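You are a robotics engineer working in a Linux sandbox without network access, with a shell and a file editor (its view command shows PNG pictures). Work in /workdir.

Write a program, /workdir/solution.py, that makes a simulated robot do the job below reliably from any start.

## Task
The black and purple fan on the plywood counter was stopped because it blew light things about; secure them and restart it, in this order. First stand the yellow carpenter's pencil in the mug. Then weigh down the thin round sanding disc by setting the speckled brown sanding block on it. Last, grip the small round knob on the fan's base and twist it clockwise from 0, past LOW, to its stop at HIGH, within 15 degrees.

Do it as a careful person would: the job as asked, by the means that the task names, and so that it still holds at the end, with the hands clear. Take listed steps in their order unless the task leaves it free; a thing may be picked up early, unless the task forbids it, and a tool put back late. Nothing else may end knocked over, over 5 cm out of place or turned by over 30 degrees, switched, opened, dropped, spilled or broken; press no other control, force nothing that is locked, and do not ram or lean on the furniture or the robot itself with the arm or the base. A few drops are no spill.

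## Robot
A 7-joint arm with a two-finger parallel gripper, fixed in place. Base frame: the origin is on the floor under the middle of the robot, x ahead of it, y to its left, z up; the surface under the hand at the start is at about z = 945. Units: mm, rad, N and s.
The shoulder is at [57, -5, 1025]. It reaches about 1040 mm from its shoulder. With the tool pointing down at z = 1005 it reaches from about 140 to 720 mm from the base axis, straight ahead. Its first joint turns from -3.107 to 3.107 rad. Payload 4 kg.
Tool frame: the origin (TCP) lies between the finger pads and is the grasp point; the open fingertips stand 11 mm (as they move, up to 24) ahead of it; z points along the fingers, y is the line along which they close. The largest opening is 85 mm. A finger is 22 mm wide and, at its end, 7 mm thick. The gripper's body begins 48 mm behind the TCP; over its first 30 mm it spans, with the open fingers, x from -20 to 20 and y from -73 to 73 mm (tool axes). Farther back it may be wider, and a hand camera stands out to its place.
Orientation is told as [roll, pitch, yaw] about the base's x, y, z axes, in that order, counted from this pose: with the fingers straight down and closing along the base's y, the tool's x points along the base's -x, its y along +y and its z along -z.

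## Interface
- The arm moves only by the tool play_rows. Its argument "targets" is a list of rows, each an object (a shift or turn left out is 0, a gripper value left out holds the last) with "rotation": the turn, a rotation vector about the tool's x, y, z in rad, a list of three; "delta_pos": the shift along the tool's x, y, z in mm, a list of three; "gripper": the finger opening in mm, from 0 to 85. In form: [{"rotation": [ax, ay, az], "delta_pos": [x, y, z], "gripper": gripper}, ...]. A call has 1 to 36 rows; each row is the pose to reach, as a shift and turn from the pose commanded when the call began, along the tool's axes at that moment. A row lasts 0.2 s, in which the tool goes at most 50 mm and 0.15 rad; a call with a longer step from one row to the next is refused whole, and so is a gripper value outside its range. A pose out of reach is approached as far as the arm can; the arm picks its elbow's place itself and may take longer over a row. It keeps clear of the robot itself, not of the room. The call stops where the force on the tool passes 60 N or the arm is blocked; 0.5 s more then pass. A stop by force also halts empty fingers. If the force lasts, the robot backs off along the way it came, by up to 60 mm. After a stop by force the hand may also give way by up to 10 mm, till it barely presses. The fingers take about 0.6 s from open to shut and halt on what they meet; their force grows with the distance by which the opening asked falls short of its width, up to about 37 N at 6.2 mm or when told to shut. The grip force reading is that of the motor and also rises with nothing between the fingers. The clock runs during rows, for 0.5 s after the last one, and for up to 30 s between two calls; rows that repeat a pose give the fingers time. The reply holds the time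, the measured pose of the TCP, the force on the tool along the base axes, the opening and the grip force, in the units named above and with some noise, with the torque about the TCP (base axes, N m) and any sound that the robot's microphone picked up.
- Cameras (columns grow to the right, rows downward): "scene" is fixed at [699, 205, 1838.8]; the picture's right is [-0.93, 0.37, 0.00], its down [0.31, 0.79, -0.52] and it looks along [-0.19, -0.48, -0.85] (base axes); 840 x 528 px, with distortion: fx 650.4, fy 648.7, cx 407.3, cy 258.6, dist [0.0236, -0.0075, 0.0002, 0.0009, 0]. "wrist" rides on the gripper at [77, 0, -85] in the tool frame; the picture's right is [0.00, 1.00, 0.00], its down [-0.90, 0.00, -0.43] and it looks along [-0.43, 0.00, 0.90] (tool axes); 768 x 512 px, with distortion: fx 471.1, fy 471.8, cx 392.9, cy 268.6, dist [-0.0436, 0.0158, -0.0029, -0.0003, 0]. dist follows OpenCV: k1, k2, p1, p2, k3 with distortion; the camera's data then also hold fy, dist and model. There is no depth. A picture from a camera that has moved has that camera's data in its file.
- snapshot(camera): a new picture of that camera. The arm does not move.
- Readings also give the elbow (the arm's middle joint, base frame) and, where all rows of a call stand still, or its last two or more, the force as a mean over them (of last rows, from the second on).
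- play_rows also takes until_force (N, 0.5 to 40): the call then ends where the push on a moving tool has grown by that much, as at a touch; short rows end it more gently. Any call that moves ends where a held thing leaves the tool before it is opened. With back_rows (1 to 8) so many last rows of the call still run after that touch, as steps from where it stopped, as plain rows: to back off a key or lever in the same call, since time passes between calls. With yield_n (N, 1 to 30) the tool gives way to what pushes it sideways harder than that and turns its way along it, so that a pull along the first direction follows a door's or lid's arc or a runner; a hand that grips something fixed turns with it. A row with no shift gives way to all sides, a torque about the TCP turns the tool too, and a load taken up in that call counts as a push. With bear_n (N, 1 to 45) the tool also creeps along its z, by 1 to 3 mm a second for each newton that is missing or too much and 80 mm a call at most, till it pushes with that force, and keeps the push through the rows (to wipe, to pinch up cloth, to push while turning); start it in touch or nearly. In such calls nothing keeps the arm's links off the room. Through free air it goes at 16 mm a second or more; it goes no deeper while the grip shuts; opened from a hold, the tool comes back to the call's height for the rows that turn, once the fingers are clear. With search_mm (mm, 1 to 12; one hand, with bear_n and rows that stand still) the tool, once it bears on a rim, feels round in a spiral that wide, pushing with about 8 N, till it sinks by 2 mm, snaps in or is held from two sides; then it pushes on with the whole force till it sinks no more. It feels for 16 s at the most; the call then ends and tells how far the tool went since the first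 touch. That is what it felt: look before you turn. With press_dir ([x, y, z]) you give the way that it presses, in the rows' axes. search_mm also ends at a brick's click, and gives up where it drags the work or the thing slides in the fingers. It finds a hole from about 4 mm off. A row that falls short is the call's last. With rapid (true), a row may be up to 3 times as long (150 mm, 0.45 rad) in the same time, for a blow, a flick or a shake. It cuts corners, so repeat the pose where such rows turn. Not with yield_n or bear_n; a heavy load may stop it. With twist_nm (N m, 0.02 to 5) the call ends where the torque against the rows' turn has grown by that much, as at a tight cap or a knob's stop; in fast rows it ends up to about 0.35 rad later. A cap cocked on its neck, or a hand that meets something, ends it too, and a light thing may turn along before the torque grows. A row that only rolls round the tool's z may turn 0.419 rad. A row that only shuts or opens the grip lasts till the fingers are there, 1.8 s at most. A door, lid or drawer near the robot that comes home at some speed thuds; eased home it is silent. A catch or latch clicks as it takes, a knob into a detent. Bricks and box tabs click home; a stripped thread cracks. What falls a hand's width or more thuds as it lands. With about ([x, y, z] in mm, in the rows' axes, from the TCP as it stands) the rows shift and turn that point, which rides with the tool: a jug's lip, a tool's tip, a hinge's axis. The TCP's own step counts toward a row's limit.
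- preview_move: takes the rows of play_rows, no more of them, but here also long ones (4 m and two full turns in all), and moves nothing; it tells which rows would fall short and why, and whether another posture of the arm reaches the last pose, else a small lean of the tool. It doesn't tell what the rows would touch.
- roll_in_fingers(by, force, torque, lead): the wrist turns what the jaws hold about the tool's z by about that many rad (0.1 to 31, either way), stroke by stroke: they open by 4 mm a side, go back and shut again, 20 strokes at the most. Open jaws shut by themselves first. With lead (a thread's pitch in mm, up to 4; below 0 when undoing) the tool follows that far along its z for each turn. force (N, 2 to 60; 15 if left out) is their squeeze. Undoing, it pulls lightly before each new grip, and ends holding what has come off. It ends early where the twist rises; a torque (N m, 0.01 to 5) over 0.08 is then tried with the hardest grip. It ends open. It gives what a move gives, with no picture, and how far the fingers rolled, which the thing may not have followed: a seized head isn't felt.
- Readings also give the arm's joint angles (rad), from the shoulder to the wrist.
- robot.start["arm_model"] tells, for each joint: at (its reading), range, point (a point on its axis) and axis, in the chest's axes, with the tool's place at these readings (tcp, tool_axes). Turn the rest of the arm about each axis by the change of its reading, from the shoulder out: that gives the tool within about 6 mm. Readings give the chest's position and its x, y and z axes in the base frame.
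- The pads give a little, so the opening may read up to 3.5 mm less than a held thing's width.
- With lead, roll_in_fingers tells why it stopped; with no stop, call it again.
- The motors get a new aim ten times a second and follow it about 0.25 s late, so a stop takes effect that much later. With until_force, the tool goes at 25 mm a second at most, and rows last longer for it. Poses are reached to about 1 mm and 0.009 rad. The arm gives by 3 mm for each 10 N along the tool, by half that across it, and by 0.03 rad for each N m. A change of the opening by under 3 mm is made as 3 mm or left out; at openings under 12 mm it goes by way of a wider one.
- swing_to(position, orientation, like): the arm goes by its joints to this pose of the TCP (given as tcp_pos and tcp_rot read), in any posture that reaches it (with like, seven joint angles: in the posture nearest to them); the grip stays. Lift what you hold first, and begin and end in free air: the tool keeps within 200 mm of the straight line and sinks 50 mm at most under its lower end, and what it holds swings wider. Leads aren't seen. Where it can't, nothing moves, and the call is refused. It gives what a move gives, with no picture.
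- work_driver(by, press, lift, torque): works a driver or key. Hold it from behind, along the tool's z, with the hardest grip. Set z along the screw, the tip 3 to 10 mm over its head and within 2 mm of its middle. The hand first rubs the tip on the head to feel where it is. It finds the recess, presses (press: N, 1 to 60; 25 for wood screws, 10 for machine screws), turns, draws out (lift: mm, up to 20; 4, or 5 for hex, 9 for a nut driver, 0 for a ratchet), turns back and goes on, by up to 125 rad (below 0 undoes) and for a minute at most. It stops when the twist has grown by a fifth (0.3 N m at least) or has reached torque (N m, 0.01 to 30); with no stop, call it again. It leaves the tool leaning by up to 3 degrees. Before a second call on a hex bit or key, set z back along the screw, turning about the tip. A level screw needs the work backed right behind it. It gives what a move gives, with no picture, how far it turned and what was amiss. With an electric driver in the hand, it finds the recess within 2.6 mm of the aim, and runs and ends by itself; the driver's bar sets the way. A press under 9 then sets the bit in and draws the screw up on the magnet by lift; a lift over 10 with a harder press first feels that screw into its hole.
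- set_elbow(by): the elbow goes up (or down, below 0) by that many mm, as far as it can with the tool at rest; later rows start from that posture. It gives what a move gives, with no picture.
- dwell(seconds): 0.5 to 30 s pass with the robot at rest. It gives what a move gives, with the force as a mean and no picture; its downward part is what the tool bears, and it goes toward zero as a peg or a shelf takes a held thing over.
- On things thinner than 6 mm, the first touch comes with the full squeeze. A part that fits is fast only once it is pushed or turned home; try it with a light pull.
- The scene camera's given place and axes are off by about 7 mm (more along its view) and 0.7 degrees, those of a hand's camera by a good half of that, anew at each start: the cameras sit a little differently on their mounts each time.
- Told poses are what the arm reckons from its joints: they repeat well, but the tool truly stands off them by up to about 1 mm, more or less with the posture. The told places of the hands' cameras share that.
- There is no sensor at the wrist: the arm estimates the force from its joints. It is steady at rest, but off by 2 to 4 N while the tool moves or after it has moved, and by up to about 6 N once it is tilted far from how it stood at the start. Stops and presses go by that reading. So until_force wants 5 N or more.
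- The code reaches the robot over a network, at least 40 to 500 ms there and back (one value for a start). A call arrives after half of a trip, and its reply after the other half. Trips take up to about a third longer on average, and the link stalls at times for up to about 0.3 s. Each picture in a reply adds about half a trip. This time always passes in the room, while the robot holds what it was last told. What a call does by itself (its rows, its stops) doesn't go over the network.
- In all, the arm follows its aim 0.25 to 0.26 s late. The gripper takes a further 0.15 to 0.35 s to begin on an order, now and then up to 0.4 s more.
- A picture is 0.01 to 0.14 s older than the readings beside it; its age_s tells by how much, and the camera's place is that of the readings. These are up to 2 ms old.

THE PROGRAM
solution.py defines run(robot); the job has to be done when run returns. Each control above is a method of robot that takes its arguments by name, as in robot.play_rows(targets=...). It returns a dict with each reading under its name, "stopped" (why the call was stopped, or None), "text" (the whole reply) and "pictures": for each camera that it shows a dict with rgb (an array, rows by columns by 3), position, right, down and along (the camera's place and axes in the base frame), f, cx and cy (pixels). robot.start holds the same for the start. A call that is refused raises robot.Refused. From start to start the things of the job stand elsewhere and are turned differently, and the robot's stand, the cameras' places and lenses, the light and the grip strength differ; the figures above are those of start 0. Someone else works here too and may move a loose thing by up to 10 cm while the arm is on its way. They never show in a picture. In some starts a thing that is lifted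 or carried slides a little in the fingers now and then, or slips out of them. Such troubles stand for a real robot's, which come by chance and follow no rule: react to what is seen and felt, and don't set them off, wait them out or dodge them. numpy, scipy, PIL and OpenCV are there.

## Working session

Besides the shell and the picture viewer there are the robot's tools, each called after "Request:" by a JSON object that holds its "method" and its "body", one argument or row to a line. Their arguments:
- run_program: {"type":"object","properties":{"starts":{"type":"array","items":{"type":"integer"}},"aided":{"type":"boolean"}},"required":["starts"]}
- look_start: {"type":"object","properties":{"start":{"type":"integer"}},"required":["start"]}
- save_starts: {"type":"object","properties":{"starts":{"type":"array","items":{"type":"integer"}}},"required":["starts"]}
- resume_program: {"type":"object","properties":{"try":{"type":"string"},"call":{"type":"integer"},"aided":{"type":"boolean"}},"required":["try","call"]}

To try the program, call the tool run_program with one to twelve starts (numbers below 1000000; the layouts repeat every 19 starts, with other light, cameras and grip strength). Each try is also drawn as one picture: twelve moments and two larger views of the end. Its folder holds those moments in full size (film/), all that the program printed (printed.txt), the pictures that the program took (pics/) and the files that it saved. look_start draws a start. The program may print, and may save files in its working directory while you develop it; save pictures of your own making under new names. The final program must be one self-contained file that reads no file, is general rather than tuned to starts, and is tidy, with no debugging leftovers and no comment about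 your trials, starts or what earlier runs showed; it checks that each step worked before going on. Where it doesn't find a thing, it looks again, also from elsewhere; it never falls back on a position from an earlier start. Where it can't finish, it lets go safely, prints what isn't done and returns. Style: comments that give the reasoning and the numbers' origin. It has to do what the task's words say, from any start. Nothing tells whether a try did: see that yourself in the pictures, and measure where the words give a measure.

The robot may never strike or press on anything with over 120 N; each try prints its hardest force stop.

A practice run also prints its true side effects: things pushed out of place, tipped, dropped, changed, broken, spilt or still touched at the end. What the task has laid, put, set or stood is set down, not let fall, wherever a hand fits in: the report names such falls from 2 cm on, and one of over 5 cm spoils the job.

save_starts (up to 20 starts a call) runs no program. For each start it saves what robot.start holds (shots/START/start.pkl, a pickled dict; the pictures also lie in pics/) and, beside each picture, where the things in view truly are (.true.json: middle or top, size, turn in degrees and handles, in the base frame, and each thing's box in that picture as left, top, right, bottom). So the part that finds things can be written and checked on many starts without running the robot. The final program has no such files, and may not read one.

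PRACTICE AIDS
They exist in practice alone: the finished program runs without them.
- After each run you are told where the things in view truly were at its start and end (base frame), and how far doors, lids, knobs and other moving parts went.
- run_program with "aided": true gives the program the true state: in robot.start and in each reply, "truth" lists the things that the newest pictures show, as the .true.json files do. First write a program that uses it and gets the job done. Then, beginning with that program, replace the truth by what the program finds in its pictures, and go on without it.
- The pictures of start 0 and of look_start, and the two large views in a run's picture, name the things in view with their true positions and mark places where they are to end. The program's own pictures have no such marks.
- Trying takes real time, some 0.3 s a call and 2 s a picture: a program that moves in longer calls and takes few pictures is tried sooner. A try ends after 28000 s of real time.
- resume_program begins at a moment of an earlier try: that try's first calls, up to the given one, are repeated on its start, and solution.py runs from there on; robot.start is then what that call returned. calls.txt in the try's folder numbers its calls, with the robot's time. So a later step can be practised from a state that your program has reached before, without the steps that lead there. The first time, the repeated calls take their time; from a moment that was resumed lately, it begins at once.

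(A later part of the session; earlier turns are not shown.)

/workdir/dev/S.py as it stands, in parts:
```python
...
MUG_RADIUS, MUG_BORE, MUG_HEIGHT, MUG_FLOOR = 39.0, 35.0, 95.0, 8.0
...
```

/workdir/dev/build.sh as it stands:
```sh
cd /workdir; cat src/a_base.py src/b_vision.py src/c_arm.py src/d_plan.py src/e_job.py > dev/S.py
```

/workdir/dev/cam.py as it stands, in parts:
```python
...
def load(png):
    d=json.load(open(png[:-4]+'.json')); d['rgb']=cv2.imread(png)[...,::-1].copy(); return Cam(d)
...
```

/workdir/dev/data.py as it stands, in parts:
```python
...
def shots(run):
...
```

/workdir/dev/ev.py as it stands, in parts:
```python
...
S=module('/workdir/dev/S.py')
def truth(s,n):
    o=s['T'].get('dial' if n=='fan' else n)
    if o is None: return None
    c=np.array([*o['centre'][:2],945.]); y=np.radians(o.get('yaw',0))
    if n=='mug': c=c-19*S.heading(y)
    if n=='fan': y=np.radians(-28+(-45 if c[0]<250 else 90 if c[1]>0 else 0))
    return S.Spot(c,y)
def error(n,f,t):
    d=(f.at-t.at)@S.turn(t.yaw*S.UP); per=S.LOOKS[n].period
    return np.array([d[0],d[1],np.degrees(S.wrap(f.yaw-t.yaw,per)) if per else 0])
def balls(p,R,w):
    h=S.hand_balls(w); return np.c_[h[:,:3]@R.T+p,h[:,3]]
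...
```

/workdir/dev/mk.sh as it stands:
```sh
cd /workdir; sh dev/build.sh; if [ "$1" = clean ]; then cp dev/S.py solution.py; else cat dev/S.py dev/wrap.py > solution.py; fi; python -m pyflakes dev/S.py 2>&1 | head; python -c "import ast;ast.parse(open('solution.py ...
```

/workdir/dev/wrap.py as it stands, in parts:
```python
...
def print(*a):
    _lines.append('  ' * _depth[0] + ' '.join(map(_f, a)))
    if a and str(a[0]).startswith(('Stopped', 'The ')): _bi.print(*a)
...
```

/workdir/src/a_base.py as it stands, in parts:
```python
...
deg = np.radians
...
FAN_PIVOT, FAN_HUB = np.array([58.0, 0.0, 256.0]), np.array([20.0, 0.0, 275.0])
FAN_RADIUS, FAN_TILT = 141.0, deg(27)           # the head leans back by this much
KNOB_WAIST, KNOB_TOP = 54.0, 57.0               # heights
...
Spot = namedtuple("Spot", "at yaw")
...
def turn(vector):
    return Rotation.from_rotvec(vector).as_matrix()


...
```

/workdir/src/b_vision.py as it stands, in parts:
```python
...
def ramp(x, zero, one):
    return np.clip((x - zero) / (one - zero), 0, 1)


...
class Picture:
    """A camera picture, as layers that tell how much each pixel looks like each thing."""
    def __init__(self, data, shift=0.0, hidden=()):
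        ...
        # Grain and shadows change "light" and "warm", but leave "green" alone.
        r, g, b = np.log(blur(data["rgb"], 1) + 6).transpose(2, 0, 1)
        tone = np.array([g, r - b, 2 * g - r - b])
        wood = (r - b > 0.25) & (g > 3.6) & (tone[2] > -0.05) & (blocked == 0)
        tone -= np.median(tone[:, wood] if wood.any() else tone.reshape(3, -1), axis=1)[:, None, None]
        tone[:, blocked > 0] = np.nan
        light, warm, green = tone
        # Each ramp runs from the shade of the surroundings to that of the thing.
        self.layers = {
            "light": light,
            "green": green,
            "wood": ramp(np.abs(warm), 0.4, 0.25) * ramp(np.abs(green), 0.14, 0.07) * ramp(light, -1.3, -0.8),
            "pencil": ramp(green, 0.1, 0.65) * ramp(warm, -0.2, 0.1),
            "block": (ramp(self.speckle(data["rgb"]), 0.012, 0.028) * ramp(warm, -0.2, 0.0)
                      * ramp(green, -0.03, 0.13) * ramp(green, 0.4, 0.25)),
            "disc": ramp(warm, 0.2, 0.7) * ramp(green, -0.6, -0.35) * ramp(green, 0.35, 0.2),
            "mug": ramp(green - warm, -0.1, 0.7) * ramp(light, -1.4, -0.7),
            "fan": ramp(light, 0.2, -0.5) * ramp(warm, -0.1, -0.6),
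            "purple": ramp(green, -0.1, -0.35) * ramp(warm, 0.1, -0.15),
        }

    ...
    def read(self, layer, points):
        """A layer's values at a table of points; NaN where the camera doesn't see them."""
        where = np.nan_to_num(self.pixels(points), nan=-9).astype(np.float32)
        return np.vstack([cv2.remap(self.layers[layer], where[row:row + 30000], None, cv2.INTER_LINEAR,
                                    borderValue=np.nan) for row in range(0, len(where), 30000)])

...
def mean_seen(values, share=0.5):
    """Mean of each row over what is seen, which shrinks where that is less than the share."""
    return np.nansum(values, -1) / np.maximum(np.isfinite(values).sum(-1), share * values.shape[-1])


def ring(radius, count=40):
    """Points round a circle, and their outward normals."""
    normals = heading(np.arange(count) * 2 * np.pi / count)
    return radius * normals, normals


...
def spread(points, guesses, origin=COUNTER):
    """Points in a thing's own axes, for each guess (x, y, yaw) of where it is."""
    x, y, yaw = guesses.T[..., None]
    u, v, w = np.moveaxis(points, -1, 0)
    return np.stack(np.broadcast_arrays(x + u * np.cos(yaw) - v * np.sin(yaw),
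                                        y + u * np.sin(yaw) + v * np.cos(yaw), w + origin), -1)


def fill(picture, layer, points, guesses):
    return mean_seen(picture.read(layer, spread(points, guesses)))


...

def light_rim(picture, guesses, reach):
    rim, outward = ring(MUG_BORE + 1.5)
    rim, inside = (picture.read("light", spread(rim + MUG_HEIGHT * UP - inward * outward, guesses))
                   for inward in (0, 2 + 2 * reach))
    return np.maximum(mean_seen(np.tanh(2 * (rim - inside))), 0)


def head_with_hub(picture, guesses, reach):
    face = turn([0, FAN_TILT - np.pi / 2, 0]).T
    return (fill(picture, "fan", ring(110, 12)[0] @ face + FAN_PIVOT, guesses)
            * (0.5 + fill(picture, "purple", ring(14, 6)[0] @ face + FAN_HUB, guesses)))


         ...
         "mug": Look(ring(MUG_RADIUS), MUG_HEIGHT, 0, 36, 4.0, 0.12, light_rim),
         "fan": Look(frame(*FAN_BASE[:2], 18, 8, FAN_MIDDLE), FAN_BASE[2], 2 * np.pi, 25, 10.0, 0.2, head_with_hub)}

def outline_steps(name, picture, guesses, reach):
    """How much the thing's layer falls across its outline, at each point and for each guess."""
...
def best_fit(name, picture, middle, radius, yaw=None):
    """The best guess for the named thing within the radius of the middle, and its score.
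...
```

View /workdir/dev/m1.png

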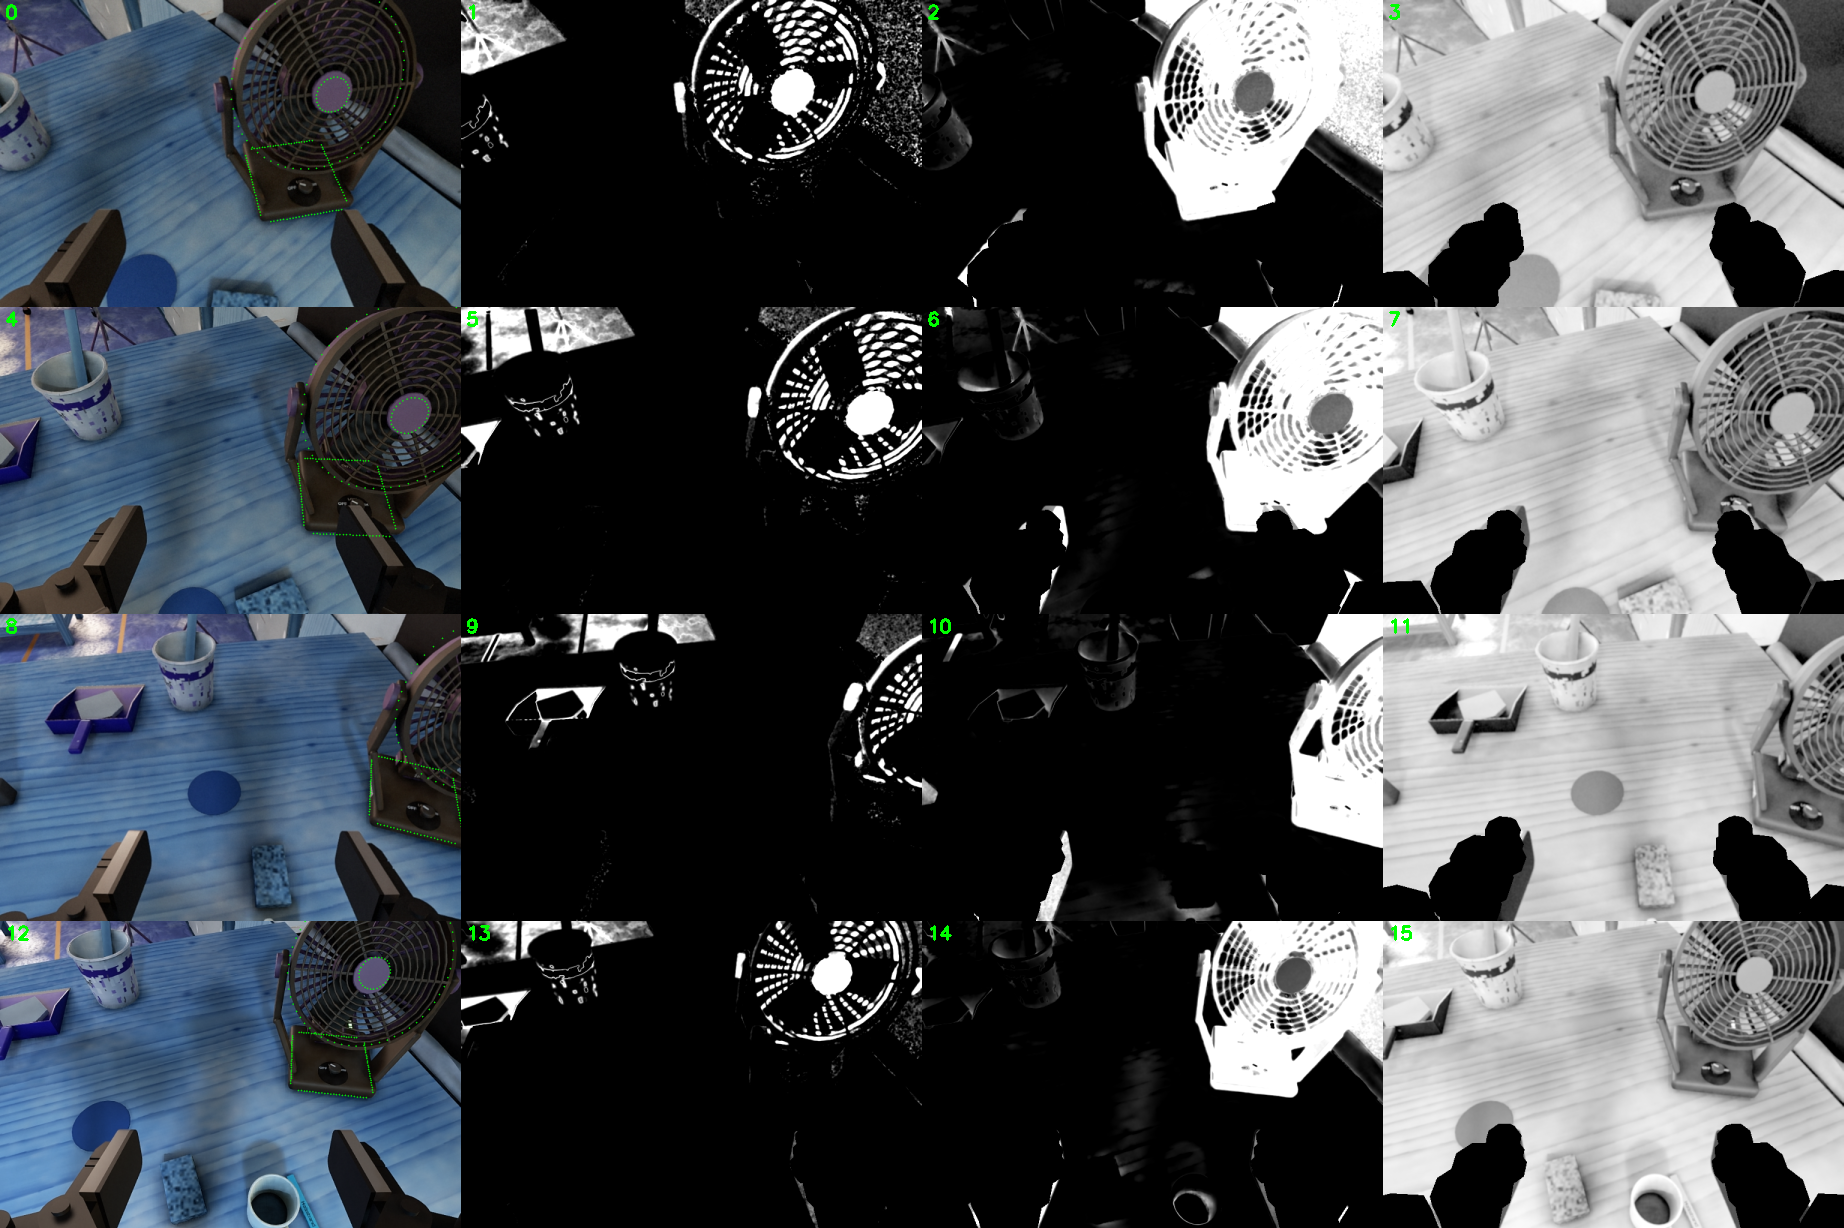

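```bash
cd /workdir && python - <<'E'
import pickle,numpy as np
L=pickle.load(open('runs/015_start102/log.pkl','rb'))
for n,(name,kw,r) in enumerate(L):
    if 'tcp_pos' in r and name!='snapshot': print(n,name,len(kw.get('targets',[])),r['time'],r['tcp_pos'],np.round(r['tcp_rot'],2),r['joint angles'],r['stopped'],r['elbow']); 
    if name=='play_rows': print('   ',r['text'][:300].replace('\n','|'))
E
cat runs/015_start102/calls.txt | cut -c1-260; grep -l REFUSED runs/*/out.txt
```

```text
0 start 0 0.0 [401.9, 213.0, 1231.2] [0. 0. 0.] [0.476, 0.264, -0.122, 0.953, 0.033, 1.925, 2.559] None [159.0, 45.0, 1431.3]
2 swing_to 0 10.7 [224.0, 450.9, 1380.2] [-0.    1.08 -1.92] [1.166, -0.225, -0.033, 1.501, -0.033, 0.785, 0.026] None [27.9, -89.1, 1435.1]
4 play_rows 36 24.4 [228.4, 463.9, 1387.7] [-0.01  0.74 -1.92] [3.058, -0.112, 1.662, 0.983, 0.194, 1.403, -0.084] None [101.0, 9.0, 1444.1]
    time: 24.4|tcp_pos: [228.4, 463.9, 1387.7]|tcp_rot: [-0.007, 0.745, -1.918]|contact_force: [2.0, -0.8, -0.9]|moment: [0.08, 0.28, 0.31]|grip_width: 85.1|grip_force: 0.1|joint angles: [3.058, -0.112, 1.662, 0.983, 0.194, 1.403, -0.084]|elbow: [101.0, 9.0, 1444.1]|out of reach, approached as far as th
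5 play_rows 12 26.0 [228.2, 462.4, 1388.0] [-0.01  0.74 -1.92] [3.033, -0.122, 1.609, 0.983, 0.222, 1.408, -0.101] None [106.0, 7.0, 1442.8]
    time: 26.0|tcp_pos: [228.2, 462.4, 1388.0]|tcp_rot: [-0.007, 0.745, -1.918]|contact_force: [2.0, 0.0, -0.3]|moment: [-0.14, 0.25, 0.28]|grip_width: 85.1|grip_force: 0.0|joint angles: [3.033, -0.122, 1.609, 0.983, 0.222, 1.408, -0.101]|elbow: [106.0, 7.0, 1442.8]|out of reach, approached as far as th
6 play_rows 36 34.1 [224.7, 445.3, 1393.9] [ 0.01  0.77 -2.1 ] [3.046, -0.202, 1.269, 1.025, 0.656, 1.503, -0.494] None [140.0, 2.1, 1438.1]
    time: 34.1|tcp_pos: [224.7, 445.3, 1393.9]|tcp_rot: [0.012, 0.773, -2.1]|contact_force: [1.5, -0.7, -1.6]|moment: [0.07, 0.19, 0.24]|grip_width: 85.1|grip_force: 0.0|joint angles: [3.046, -0.202, 1.269, 1.025, 0.656, 1.503, -0.494]|elbow: [140.0, 2.1, 1438.1]|out of reach, approached as far as the a
7 play_rows 36 36.3 [224.7, 445.3, 1393.9] [ 0.01  0.77 -2.1 ] [3.046, -0.202, 1.269, 1.025, 0.656, 1.503, -0.494] None [140.0, 2.1, 1438.1]
    time: 36.3|tcp_pos: [224.7, 445.3, 1393.9]|tcp_rot: [0.012, 0.773, -2.1]|contact_force: [1.5, -0.7, -1.5]|moment: [0.06, 0.2, 0.25]|grip_width: 85.1|grip_force: 0.1|joint angles: [3.046, -0.202, 1.269, 1.025, 0.656, 1.503, -0.494]|elbow: [140.0, 2.1, 1438.1]|out of reach, approached as far as the ar
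8 swing_to 0 43.2 [223.8, 451.0, 1379.5] [ 0.    0.96 -1.31] [0.763, 0.033, 0.037, 1.176, -0.834, 1.428, 1.005] None [74.1, 5.8, 1445.2]
10 play_rows 36 53.3 [215.2, 452.5, 1362.3] [-0.06  0.58 -1.65] [1.023, 0.162, -0.04, 0.794, -0.279, 1.667, 0.344] None [99.9, 54.9, 1439.9]
    time: 53.3|tcp_pos: [215.2, 452.5, 1362.3]|tcp_rot: [-0.061, 0.578, -1.653]|contact_force: [0.5, -0.6, -1.2]|moment: [0.11, 0.06, 0.11]|grip_width: 85.1|grip_force: 0.1|joint angles: [1.023, 0.162, -0.04, 0.794, -0.279, 1.667, 0.344]|elbow: [99.9, 54.9, 1439.9]|joints allow a turn about the tool's z
11 play_rows 19 58.5 [224.1, 451.4, 1380.3] [ 0.    0.52 -1.92] [0.951, 0.267, -0.543, 0.571, 0.251, 1.815, -0.091] None [128.1, 83.9, 1431.0]
    time: 58.5|tcp_pos: [224.1, 451.4, 1380.3]|tcp_rot: [0.0, 0.518, -1.918]|contact_force: [0.4, 0.2, -0.1]|moment: [-0.13, -0.05, 0.01]|grip_width: 85.1|grip_force: 0.0|joint angles: [0.951, 0.267, -0.543, 0.571, 0.251, 1.815, -0.091]|elbow: [128.1, 83.9, 1431.0]|joints allow a turn about the tool's z
1 0.1 s snapshot
2 10.7 s swing_to
3 10.8 s snapshot
4 24.4 s play_rows
5 26.0 s play_rows
6 34.1 s play_rows
7 36.3 s play_rows
8 43.2 s swing_to
9 43.3 s snapshot
10 53.3 s play_rows
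11 58.5 s play_rows
runs/009_start3/out.txt
runs/011_start64/out.txt
runs/011_start65/out.txt
runs/011_start66/out.txt
runs/011_start71/out.txt
runs/015_start102/out.txt
runs/015_start95/out.txt
```

View /workdir/runs/015_start102/film.png

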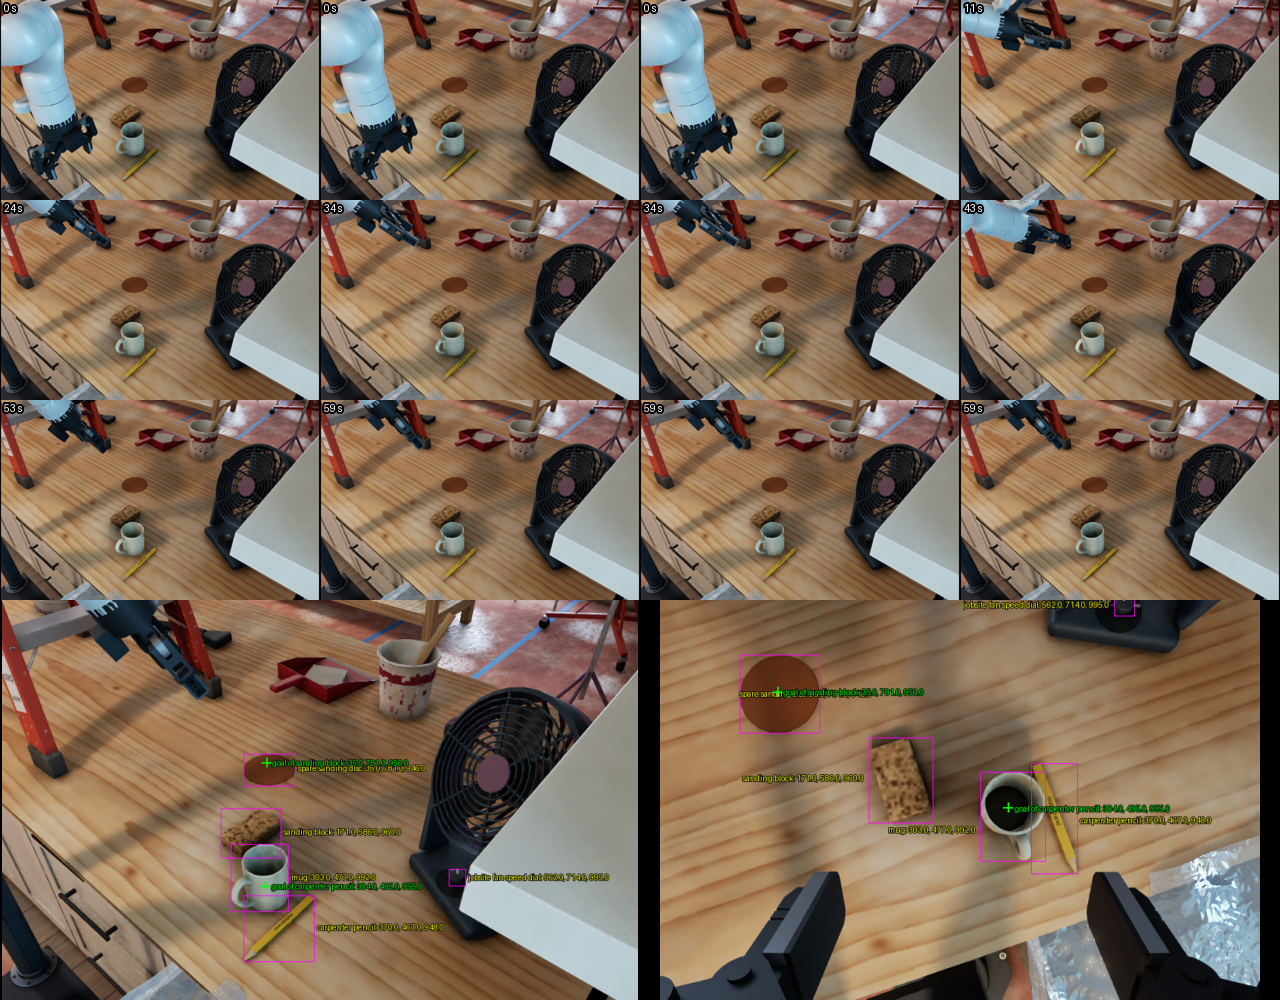

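```bash
cd /workdir && grep -B4 -A4 REFUSED runs/015_start95/out.txt | cut -c1-160; for r in 009_start3 011_start64 011_start65 011_start66 011_start71; do echo $r; grep -B1 -A1 REFUSED runs/$r/out.txt | cut -c1-200 | head -8; done
```

```text
  # 37 wrist
   fit mug [613.4 -35.7   0. ] 0.28 shown 1.00 err [-0.64  2.51] true yaw -81.0 z 992.0
   fit block [ 472.6 -256.4   67.5] 0.24 shown 0.70 err [0.61 1.57] true yaw 69.0 z 960.0
> insert_pencil
  REFUSED swing_to it found no way there; nothing moved
  take -> Way0.[ 613.1  -37.  1222.7]
  # 40 wrist
  find_held_pencil -> Hold[ 40.6 124.9]
  # 44 wrist
009_start3
      carpenter pencil [410.0, -255.0, 1019.0] -97.0 0
   REFUSED swing_to it found no way there; nothing moved
   # 19 swing 51.5 [-0.77, -0.059, 0.012, 1.813, -0.92, 1.672, -1.272]
011_start64
      carpenter pencil [370.0, 467.0, 1018.0] -90.0 0
   REFUSED swing_to it found no way there; nothing moved {'position': [334.4354438774122, 672.0580828505426, 1277.1262453235254], 'orientation': [-0.4814891943377979, 1.2854448350910705, -2.5077851238
   REFUSED swing_to it found no way there; nothing moved {'position': [447.9037779309216, 442.7565295962911, 1331.9655422966412], 'orientation': [0.680391833462128, 1.1444642036321317, -1.587706511300
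   REFUSED swing_to it found no way there; nothing moved {'position': [519.4983747442716, 562.245697178789, 1277.8061667435177], 'orientation': [-0.38438629033540583, 1.3007777001754124, -2.7016178116
   # 22 swing 48.8 [0.852, 0.408, -0.066, 1.379, 1.262, -0.236, -0.691]
   REFUSED swing_to it found no way there; nothing moved {'position': [179.87916571441622, 433.73369720190055, 1169.8771640703983], 'orientation': [0.0, 0.34571231262863567, -1.4287787710210522], 'lik
   # 23 swing 51.0 [0.822, 0.25, -0.059, 1.541, 1.107, -0.045, -0.658]
011_start65
      carpenter pencil [327.0, -318.0, 1018.0] -68.0 0
   REFUSED swing_to it found no way there; nothing moved {'position': [308.5374790034517, -204.73517720742032, 1169.8771640703983], 'orientation': [0.0, 0.34571231262863567, 2.8743428782542013], 'like
   # 21 swing 42.1 [-0.003, -0.031, -0.117, 1.363, 0.026, 1.602, -0.38]
011_start66
arc [-2.1, 0.5, -1.4] [-0.09, -0.08, 0.28] [-0.78, 0.85, 0.052, 1.494, 0.45, -0.559, -0.367] [-1.8 -1.9 -0.2]
   REFUSED play_rows row 1 steps farther than a row can; nothing moved 
Traceback (most recent call last):
011_start71
   # 23 swing 49.0 [0.091, 0.318, 0.028, 0.824, 0.159, 1.251, -1.274]
   REFUSED swing_to it found no way there; nothing moved {'position': [772.9273582421141, 60.77671037104113, 1213.9443418650844], 'orientation': [5.551115123125783e-17, -0.8203047484373347, 0.78539816
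   REFUSED swing_to it found no way there; nothing moved {'position': [772.8692759208792, 61.21788940143796, 1213.9443418650844], 'orientation': [5.551115123125783e-17, -0.8203047484373348, -0.5235987
   REFUSED swing_to it found no way there; nothing moved {'position': [772.8692759208792, 60.852404725788, 1213.9443418650844], 'orientation': [-5.551115123125783e-17, -0.8203047484373348, 0.523598775
   REFUSED swing_to it found no way there; nothing moved {'position': [772.8327638473628, 61.12974145836431, 1213.9443418650844], 'orientation': [2.7755575615628914e-17, -0.8203047484373349, -0.261799
   REFUSED swing_to it found no way there; nothing moved {'position': [772.8327638473628, 60.940552668861656, 1213.9443418650844], 'orientation': [-2.7755575615628914e-17, -0.8203047484373349, 0.26179
   REFUSED swing_to it found no way there; nothing moved {'position': [789.0163250175468, 70.17490786836719, 1212.6916703732613], 'orientation': [0.0, -0.6806784082777884, 0.5235987755982989], 'like':
   REFUSED swing_to it found no way there; nothing moved {'position': [790.8424569495193, 56.30405873570912, 1212.6916703732613], 'orientation': [2.7755575615628914e-17, -0.6806784082777884, -0.261799
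```

```bash
cd /workdir && python - <<'E'
p='src/b_vision.py'; s=open(p).read()
def rep(a,b):
    global s
    assert s.count(a)==1,(s.count(a),a)
    s=s.replace(a,b)
rep('''def head_with_hub(picture, guesses, reach):
    face = turn([0, FAN_TILT - np.pi / 2, 0]).T
    return (fill(picture, "fan", ring(110, 12)[0] @ face + FAN_PIVOT, guesses)
            * (0.5 + fill(picture, "purple", ring(14, 6)[0] @ face + FAN_HUB, guesses)))
''','''def purple_hub(picture, guesses, reach):
    """The base is nearly square; the hub, lighter than the grille all round, tells its front."""
    outward = ring(1, 12)[0] @ turn([0, FAN_TILT - np.pi / 2, 0]).T
    hub, grille = (spread(FAN_HUB + (FAN_HUB_RADIUS + by * reach) * outward, guesses) for by in (-1.5, 1.5))
    lighter = ramp(picture.read("light", hub) - picture.read("light", grille), 0.0, 0.5)
    return mean_seen(picture.read("purple", hub) * lighter, 1) ** 2
''')
rep("0.2, head_with_hub)}","0.1, purple_hub)}")
rep('''        self.layers = {''','''        purple = ramp(green, -0.1, -0.35) * ramp(warm, 0.1, -0.15)
        self.layers = {''')
rep('''"purple": ramp(green, -0.1, -0.35) * ramp(warm, 0.1, -0.15),''','''"purple": purple,''')
rep('''"mug": ramp(green - warm, -0.1, 0.7) * ramp(light, -1.4, -0.7),''','''"mug": ramp(green - warm, -0.1, 0.7) * ramp(light, -1.4, -0.7) * (1 - purple),''')
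open(p,'w').write(s)
p='src/a_base.py'; s=open(p).read()
rep('''FAN_RADIUS, FAN_TILT = 141.0, deg(27)           # the head leans back by this much''','''FAN_RADIUS, FAN_HUB_RADIUS = 141.0, 28.0
FAN_TILT = deg(27)                              # the head leans back by this much''')
open(p,'w').write(s)
E
sh dev/mk.sh >/dev/null 2>&1
cat > dev/mkset2.py <<'E'
from data import *
out=[]
for run in sorted(glob.glob('/workdir/runs/0*_start*')):
    if not glob.glob(run+'/log.pkl') or int(run.split('/')[-1][:3])<9: continue
    try: Sx=shots(run)
    except Exception as e: print(run,e); continue
    T0={}
    for s in Sx[::-1]: T0.update(s['T'])
    sc=False
    for s in Sx:
        if (s['cam']=='scene' and not sc) or (s['cam']=='wrist' and s['p'][2]>1330 and s['n']<12):
            sc|=s['cam']=='scene'
            s['T']=T0; s['pic']['rgb']=None; out.append(s)
pickle.dump(out,open('/workdir/dev/set2.pkl','wb')); print(len(out),sum(s['cam']=='scene' for s in out))
E
cat > dev/e3.py <<'E'
from ev import *
from multiprocessing import Pool
cv2.setNumThreads(0)
cam=sys.argv[1]; names=sys.argv[2:]
def one(s):
    s['pic']['rgb']=cv2.imdecode(s['pic']['png'],1)
    P=S.Picture(s['pic'],0,balls(s['p'],s['R'],s['w']) if cam=='wrist' else ()); out={}
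    for n in names:
        g,sc=S.best_fit(n,P,np.array([57,0,0]),1050); t=truth(s,n)
        if t is None: continue
        e=error(n,S.Spot(np.array([*g[:2],945]),g[2]),t); ok=np.hypot(*e[:2])<45 and abs(e[2])<12
        shown=np.isfinite(S.outline_steps(n,P,g[None],1)).mean()
        out[n]=[np.hypot(*e[:2]),abs(e[2]),sc,ok,shown,s['run'][4:],s['n']]
    return out
R=Pool(2).map(one,[s for s in pickle.load(open('set2.pkl','rb')) if s['cam']==cam])
for n in names:
    r=[x[n] for x in R if n in x]; g=np.array([x[:5] for x in r if x[3]]); b=sorted([x for x in r if not x[3]],key=lambda x:-x[2]/max(x[4],.6))
    print(n,len(g),'/',len(r),'err',np.percentile(g[:,0],[50,100]).round(1),'yaw',np.percentile(g[:,1],[50,100]).round(1),'score/shown',np.percentile(g[:,2]/g[:,4],[0,5,10,25,50,100]).round(2),'shown',np.percentile(g[:,4],[0,10,25,50]).round(2))
    print('   false',[(x[5],x[6],round(x[2],2),round(x[4],2),round(x[0]),round(x[1])) for x in b[:6]].__repr__().replace('np.float64',''))
E
cd dev; python mkset2.py; time python e3.py wrist fan mug; time python e3.py scene fan mug
```

```text
59 25
fan 14 / 34 err [ 4.4 12.2] yaw [0.8 3.7] score/shown [0.04 0.11 0.17 0.25 0.34 0.48] shown [0.81 0.85 0.95 1.  ]
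   false [('start98', 3, (0.23), (0.84), 5, 12), ('start103', 10, (0.02), (0.75), 4, 16), ('start99', 3, (0.02), (1.0), 211, 124), ('start98', 10, (0.01), (0.92), 166, 99), ('start96', 10, (0.01), (0.89), 166, 95), ('start101', 10, (0.01), (0.92), 162, 100)]
mug 13 / 34 err [5.  7.3] yaw [0. 0.] score/shown [0.19 0.22 0.25 0.27 0.32 0.42] shown [0.42 0.54 0.75 1.  ]
   false [('start101', 10, (0.07), (0.7), 716, 0), ('start97', 5, (0.06), (0.68), 704, 0), ('start98', 3, (0.09), (1.0), 937, 0), ('start103', 10, (0.08), (1.0), 584, 0), ('start98', 10, (0.05), (0.57), 771, 0), ('start97', 3, (0.08), (1.0), 898, 0)]
fan 25 / 25 err [10.  36.4] yaw [0.5 2.8] score/shown [0.27 0.32 0.38 0.47 0.5  0.66] shown [0.73 1.   1.   1.  ]
   false []
mug 25 / 25 err [ 8.8 18.8] yaw [0. 0.] score/shown [0.1  0.1  0.11 0.15 0.18 0.31] shown [1. 1. 1. 1.]
   false []
real	0m43.777s
user	1m6.748s
sys	0m4.797s

real	0m51.059s
user	1m22.721s
sys	0m6.877s
```

```bash
cd /workdir && python - <<'E'
p='src/b_vision.py'; s=open(p).read()
def rep(a,b):
    global s
    assert s.count(a)==1,(s.count(a),a)
    s=s.replace(a,b)
rep('''        purple = ramp(green, -0.1, -0.35) * ramp(warm, 0.1, -0.15)
''','')
rep('''"purple": purple,''','''"purple": ramp(green, -0.1, -0.35) * ramp(warm, 0.1, -0.15),''')
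rep(''' * (1 - purple),''',''',''')
rep('''def light_rim(picture, guesses, reach):
''','''def light_rim(picture, guesses, reach):
    """A rim that is lighter than the inside, on something that stands on plywood."""
''')
rep('''    return np.maximum(mean_seen(np.tanh(2 * (rim - inside))), 0)
''','''    standing = ramp(fill(picture, "wood", (MUG_RADIUS + 20) * outward[::2], guesses), 0.1, 0.4)
    return np.maximum(mean_seen(np.tanh(2 * (rim - inside))), 0) * standing
''')
open(p,'w').write(s)
E
sh dev/mk.sh >/dev/null 2>&1; cd dev; python e3.py wrist mug pencil block disc;  python e3.py scene mug pencil block disc
```

```text
mug 12 / 34 err [4.5 7.2] yaw [0. 0.] score/shown [0.19 0.22 0.25 0.27 0.32 0.42] shown [0.52 0.62 0.79 1.  ]
   false [('start101', 10, (0.04), (0.52), 556, 0), ('start97', 3, (0.05), (0.7), 730, 0), ('start98', 3, (0.05), (0.72), 582, 0), ('start101', 5, (0.07), (1.0), 550, 0), ('start97', 5, (0.04), (0.68), 703, 0), ('start101', 7, (0.06), (1.0), 546, 0)]
pencil 19 / 34 err [ 4.2 16.7] yaw [0.3 0.8] score/shown [0.74 0.75 0.8  0.92 0.95 0.99] shown [0.39 0.46 0.66 1.  ]
   false [('start102', 9, (0.28), (0.64), 47, 0), ('start104', 3, (0.03), (0.73), 173, 13), ('start99', 3, (0.02), (1.0), 269, 65), ('start97', 10, (0.01), (0.79), 226, 7), ('start101', 3, (0.02), (1.0), 213, 43), ('start97', 3, (0.01), (1.0), 219, 21)]
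block 32 / 34 err [4.6 9.6] yaw [0.6 4.3] score/shown [0.09 0.21 0.25 0.28 0.36 0.47] shown [0.31 0.64 0.85 1.  ]
   false [('start95', 3, (0.0), (0.44), 47, 88), ('start76', 3, (0.0), (0.56), 88, 27)]
disc 33 / 34 err [ 4.4 18.5] yaw [0. 0.] score/shown [0.59 0.64 0.73 0.83 0.88 1.  ] shown [0.25 0.4  0.78 1.  ]
   false [('start98', 7, (0.07), (0.6), 272, 0)]
mug 25 / 25 err [ 8.8 18.8] yaw [0. 0.] score/shown [0.1  0.1  0.11 0.15 0.18 0.31] shown [1. 1. 1. 1.]
   false []
pencil 24 / 25 err [12.1 23.4] yaw [0.4 1.1] score/shown [0.23 0.3  0.34 0.52 0.62 0.94] shown [1. 1. 1. 1.]
   false [('start64', 0, (0.06), (1.0), 66, 9)]
block 24 / 25 err [10.  30.6] yaw [1.4 5.1] score/shown [0.17 0.2  0.21 0.26 0.29 0.41] shown [1. 1. 1. 1.]
   false [('start3', 0, (0.21), (1.0), 1218, 3)]
disc 25 / 25 err [10.2 20.3] yaw [0. 0.] score/shown [0.52 0.53 0.6  0.89 0.95 1.  ] shown [1. 1. 1. 1.]
   false []
```

```bash
cd /workdir && for s in 104 100 95; do echo == $s; grep -m1 "find_pointer" runs/015_start$s/out.txt;  sed -n '/> turn_knob/,$p' runs/015_start$s/out.txt | grep -v "swing t\|camera_error\| wrist$\|fit mug\|fit block" | cut -c1-110 | sed 's/  find_pointer -> Spot//' | tr '\n' ';' | tr -s ' '; echo; done
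```

```text
== 104
find_pointer -> Spot[ 699.4 -562.8  393.9]
> turn_knob; > inspect fan; take -> Way0.[ 514.2 -464.2 1183.4]; fit fan [ 696. -567.7 334.3] 0.46 shown 1.00 err [ 1.99 -5.67] true yaw None z 995.0;[ 698.6 -562.9 392.6]; take -> Way[0.14 0.24 1.31][ 574.1 -505.4 1105.8]; # 64 grip 50.4 [-0.2 0. 0.6];[ 697.7 -562.4 393.6];[ 696.8 -561.9 393.7];[ 695. -561.8 390.3]; # 70 grip 27.5 [-0.7 0.8 0. ]; # 72 grip 49.6 [ 0.1 -1.6 -0.4];[ 695.3 -562.1 379.2];[ 695.5 -561.9 380.1]; # 76 grip 27.5 [-0.2 0.8 -0.3]; # 78 grip 50. [-0.1 -0.9 -0.4];[ 695.3 -561.9 364.5];[ 695.3 -561.5 363.1]; # 82 grip 27.5 [ 0.8 -0.6 -0.5]; # 84 grip 49.6 [ 0.7 -0.3 0.4];[ 695.3 -562.1 352.3];[ 695.2 -561.4 347.9]; # 88 grip 27.5 [0.4 1. 0.4]; # 90 grip 50. [ 0.2 -0.7 -0.2];[ 694.9 -562.2 336.7];[ 695.4 -561.9 337.4]; # 94 grip 27.5 [ 0.5 -1. -0.5]; # 95 play_rows t 209.7 z 1002.2 None ['heard: click']; # 96 grip 50. [ 0.6 -1.3 -1.2];[ 695.3 -561.9 321.3];[ 695.7 -561.1 318.3]; # 100 grip 27.5 [ 0. -0.6 0.3]; # 102 grip 50. [ 1.2 -1.7 0.2];[ 695.5 -561.8 306.7];[ 695.6 -561.3 306.5]; # 106 grip 27.5 [ 0.9 -2.1 -1. ]; # 108 grip 50. [ 0.1 -0.4 -0.2];[ 695.8 -561.6 292.4];[ 695.4 -561.1 293.6]; # 112 grip 27.5 [ 0.6 0. -0.1]; # 114 grip 49.6 [ 1. -0.9 0.1];[ 695.9 -561.5 278. ];> withdraw; take -> Way0.[ 497.6 -196.9 1380. ];
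== 100
find_pointer -> Spot[ 142.5 -866.1  348.1]
> turn_knob; > inspect fan; take -> Way0.[ 78.7 -666.1 1183.4]; fit fan [ 137.6 -867. 288. ] 0.47 shown 1.00 err [-5.4 -0.02] true yaw None z 995.0;[ 142.3 -865.7 346.3]; take -> Way[0.28 0.56 1.31][ 99.9 -735.2 1105.8]; # 73 grip 49.9 [ 0.5 0.5 -1.2];[ 140.6 -865.4 350.2];[ 141.6 -866. 346.2];[ 141.8 -865.6 345.6]; # 79 grip 27.6 [-1.5 1.3 -0.4]; # 81 grip 49.9 [ 0.1 1.2 -0.3];[ 141.7 -864.6 316.1];[ 141.8 -865.4 314.2]; # 85 grip 27.6 [-2.1 0.4 0.2]; # 86 play_rows t 208.2 z 1001.9 None ['heard: click']; # 87 grip 49.9 [-1. -0.5 -1.2];[ 142.6 -864.2 283.2];[ 142. -864.8 284.8]; # 91 grip 27.6 [-3.7 -1.5 -1.2]; # 93 grip 49.9 [-0.7 0.2 -0.5];[ 143.3 -864. 251.4];[ 143. -864.8 251.6]; # 97 grip 27.6 [-3.6 -1.1 -0.7]; # 98 play_rows t 237.6 z 1001.9 None ['heard: click']; # 99 grip 49.9 [-1.2 0.2 -1.2];[ 144.1 -864.2 225.1];> withdraw; take -> Way0.[ 286.9 -423.1 1380. ];
== 95
find_pointer -> Spot[ 747.3 -536.7  394.8]
> turn_knob; > inspect fan; take -> Way0.[ 561. -440.1 1183.4]; fit fan [ 744.2 -540.3 333.8] 0.46 shown 1.00 err [-2.83 -1.31] true yaw None z 995.0;[ 746. -536.4 392.3]; take -> Way[0.37 0.73 1.31][ 622.9 -475.9 1105.8]; # 76 grip 50.3 [-1.7 -3.9 -0.4];[ 747.9 -535.5 393.6];[ 747.9 -535.1 392.7];[ 747.6 -535.1 391.3]; # 82 grip 27.5 [-2.2 -4.4 0. ]; # 84 grip 50. [-1.5 -5.1 0.8];[ 747.7 -535.7 350.9];[ 747.3 -535.1 351.9]; # 88 grip 27.5 [-0.8 -1.9 -0.6]; # 89 play_rows t 229.9 z 1002. None ['heard: click']; # 90 grip 50. [-2. -3.3 0.2];[ 747.9 -535.1 308.6];[ 748. -534.3 307. ]; # 94 grip 27.5 [-1. -3.4 0.2]; # 95 play_rows t 246.6 z 1002.2 None ['heard: click']; # 96 grip 50. [-1.4 -3.9 -0.1];[ 748.8 -535. 272.2];> withdraw; take -> Way0.[ 515.1 -152.8 1380. ];
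```

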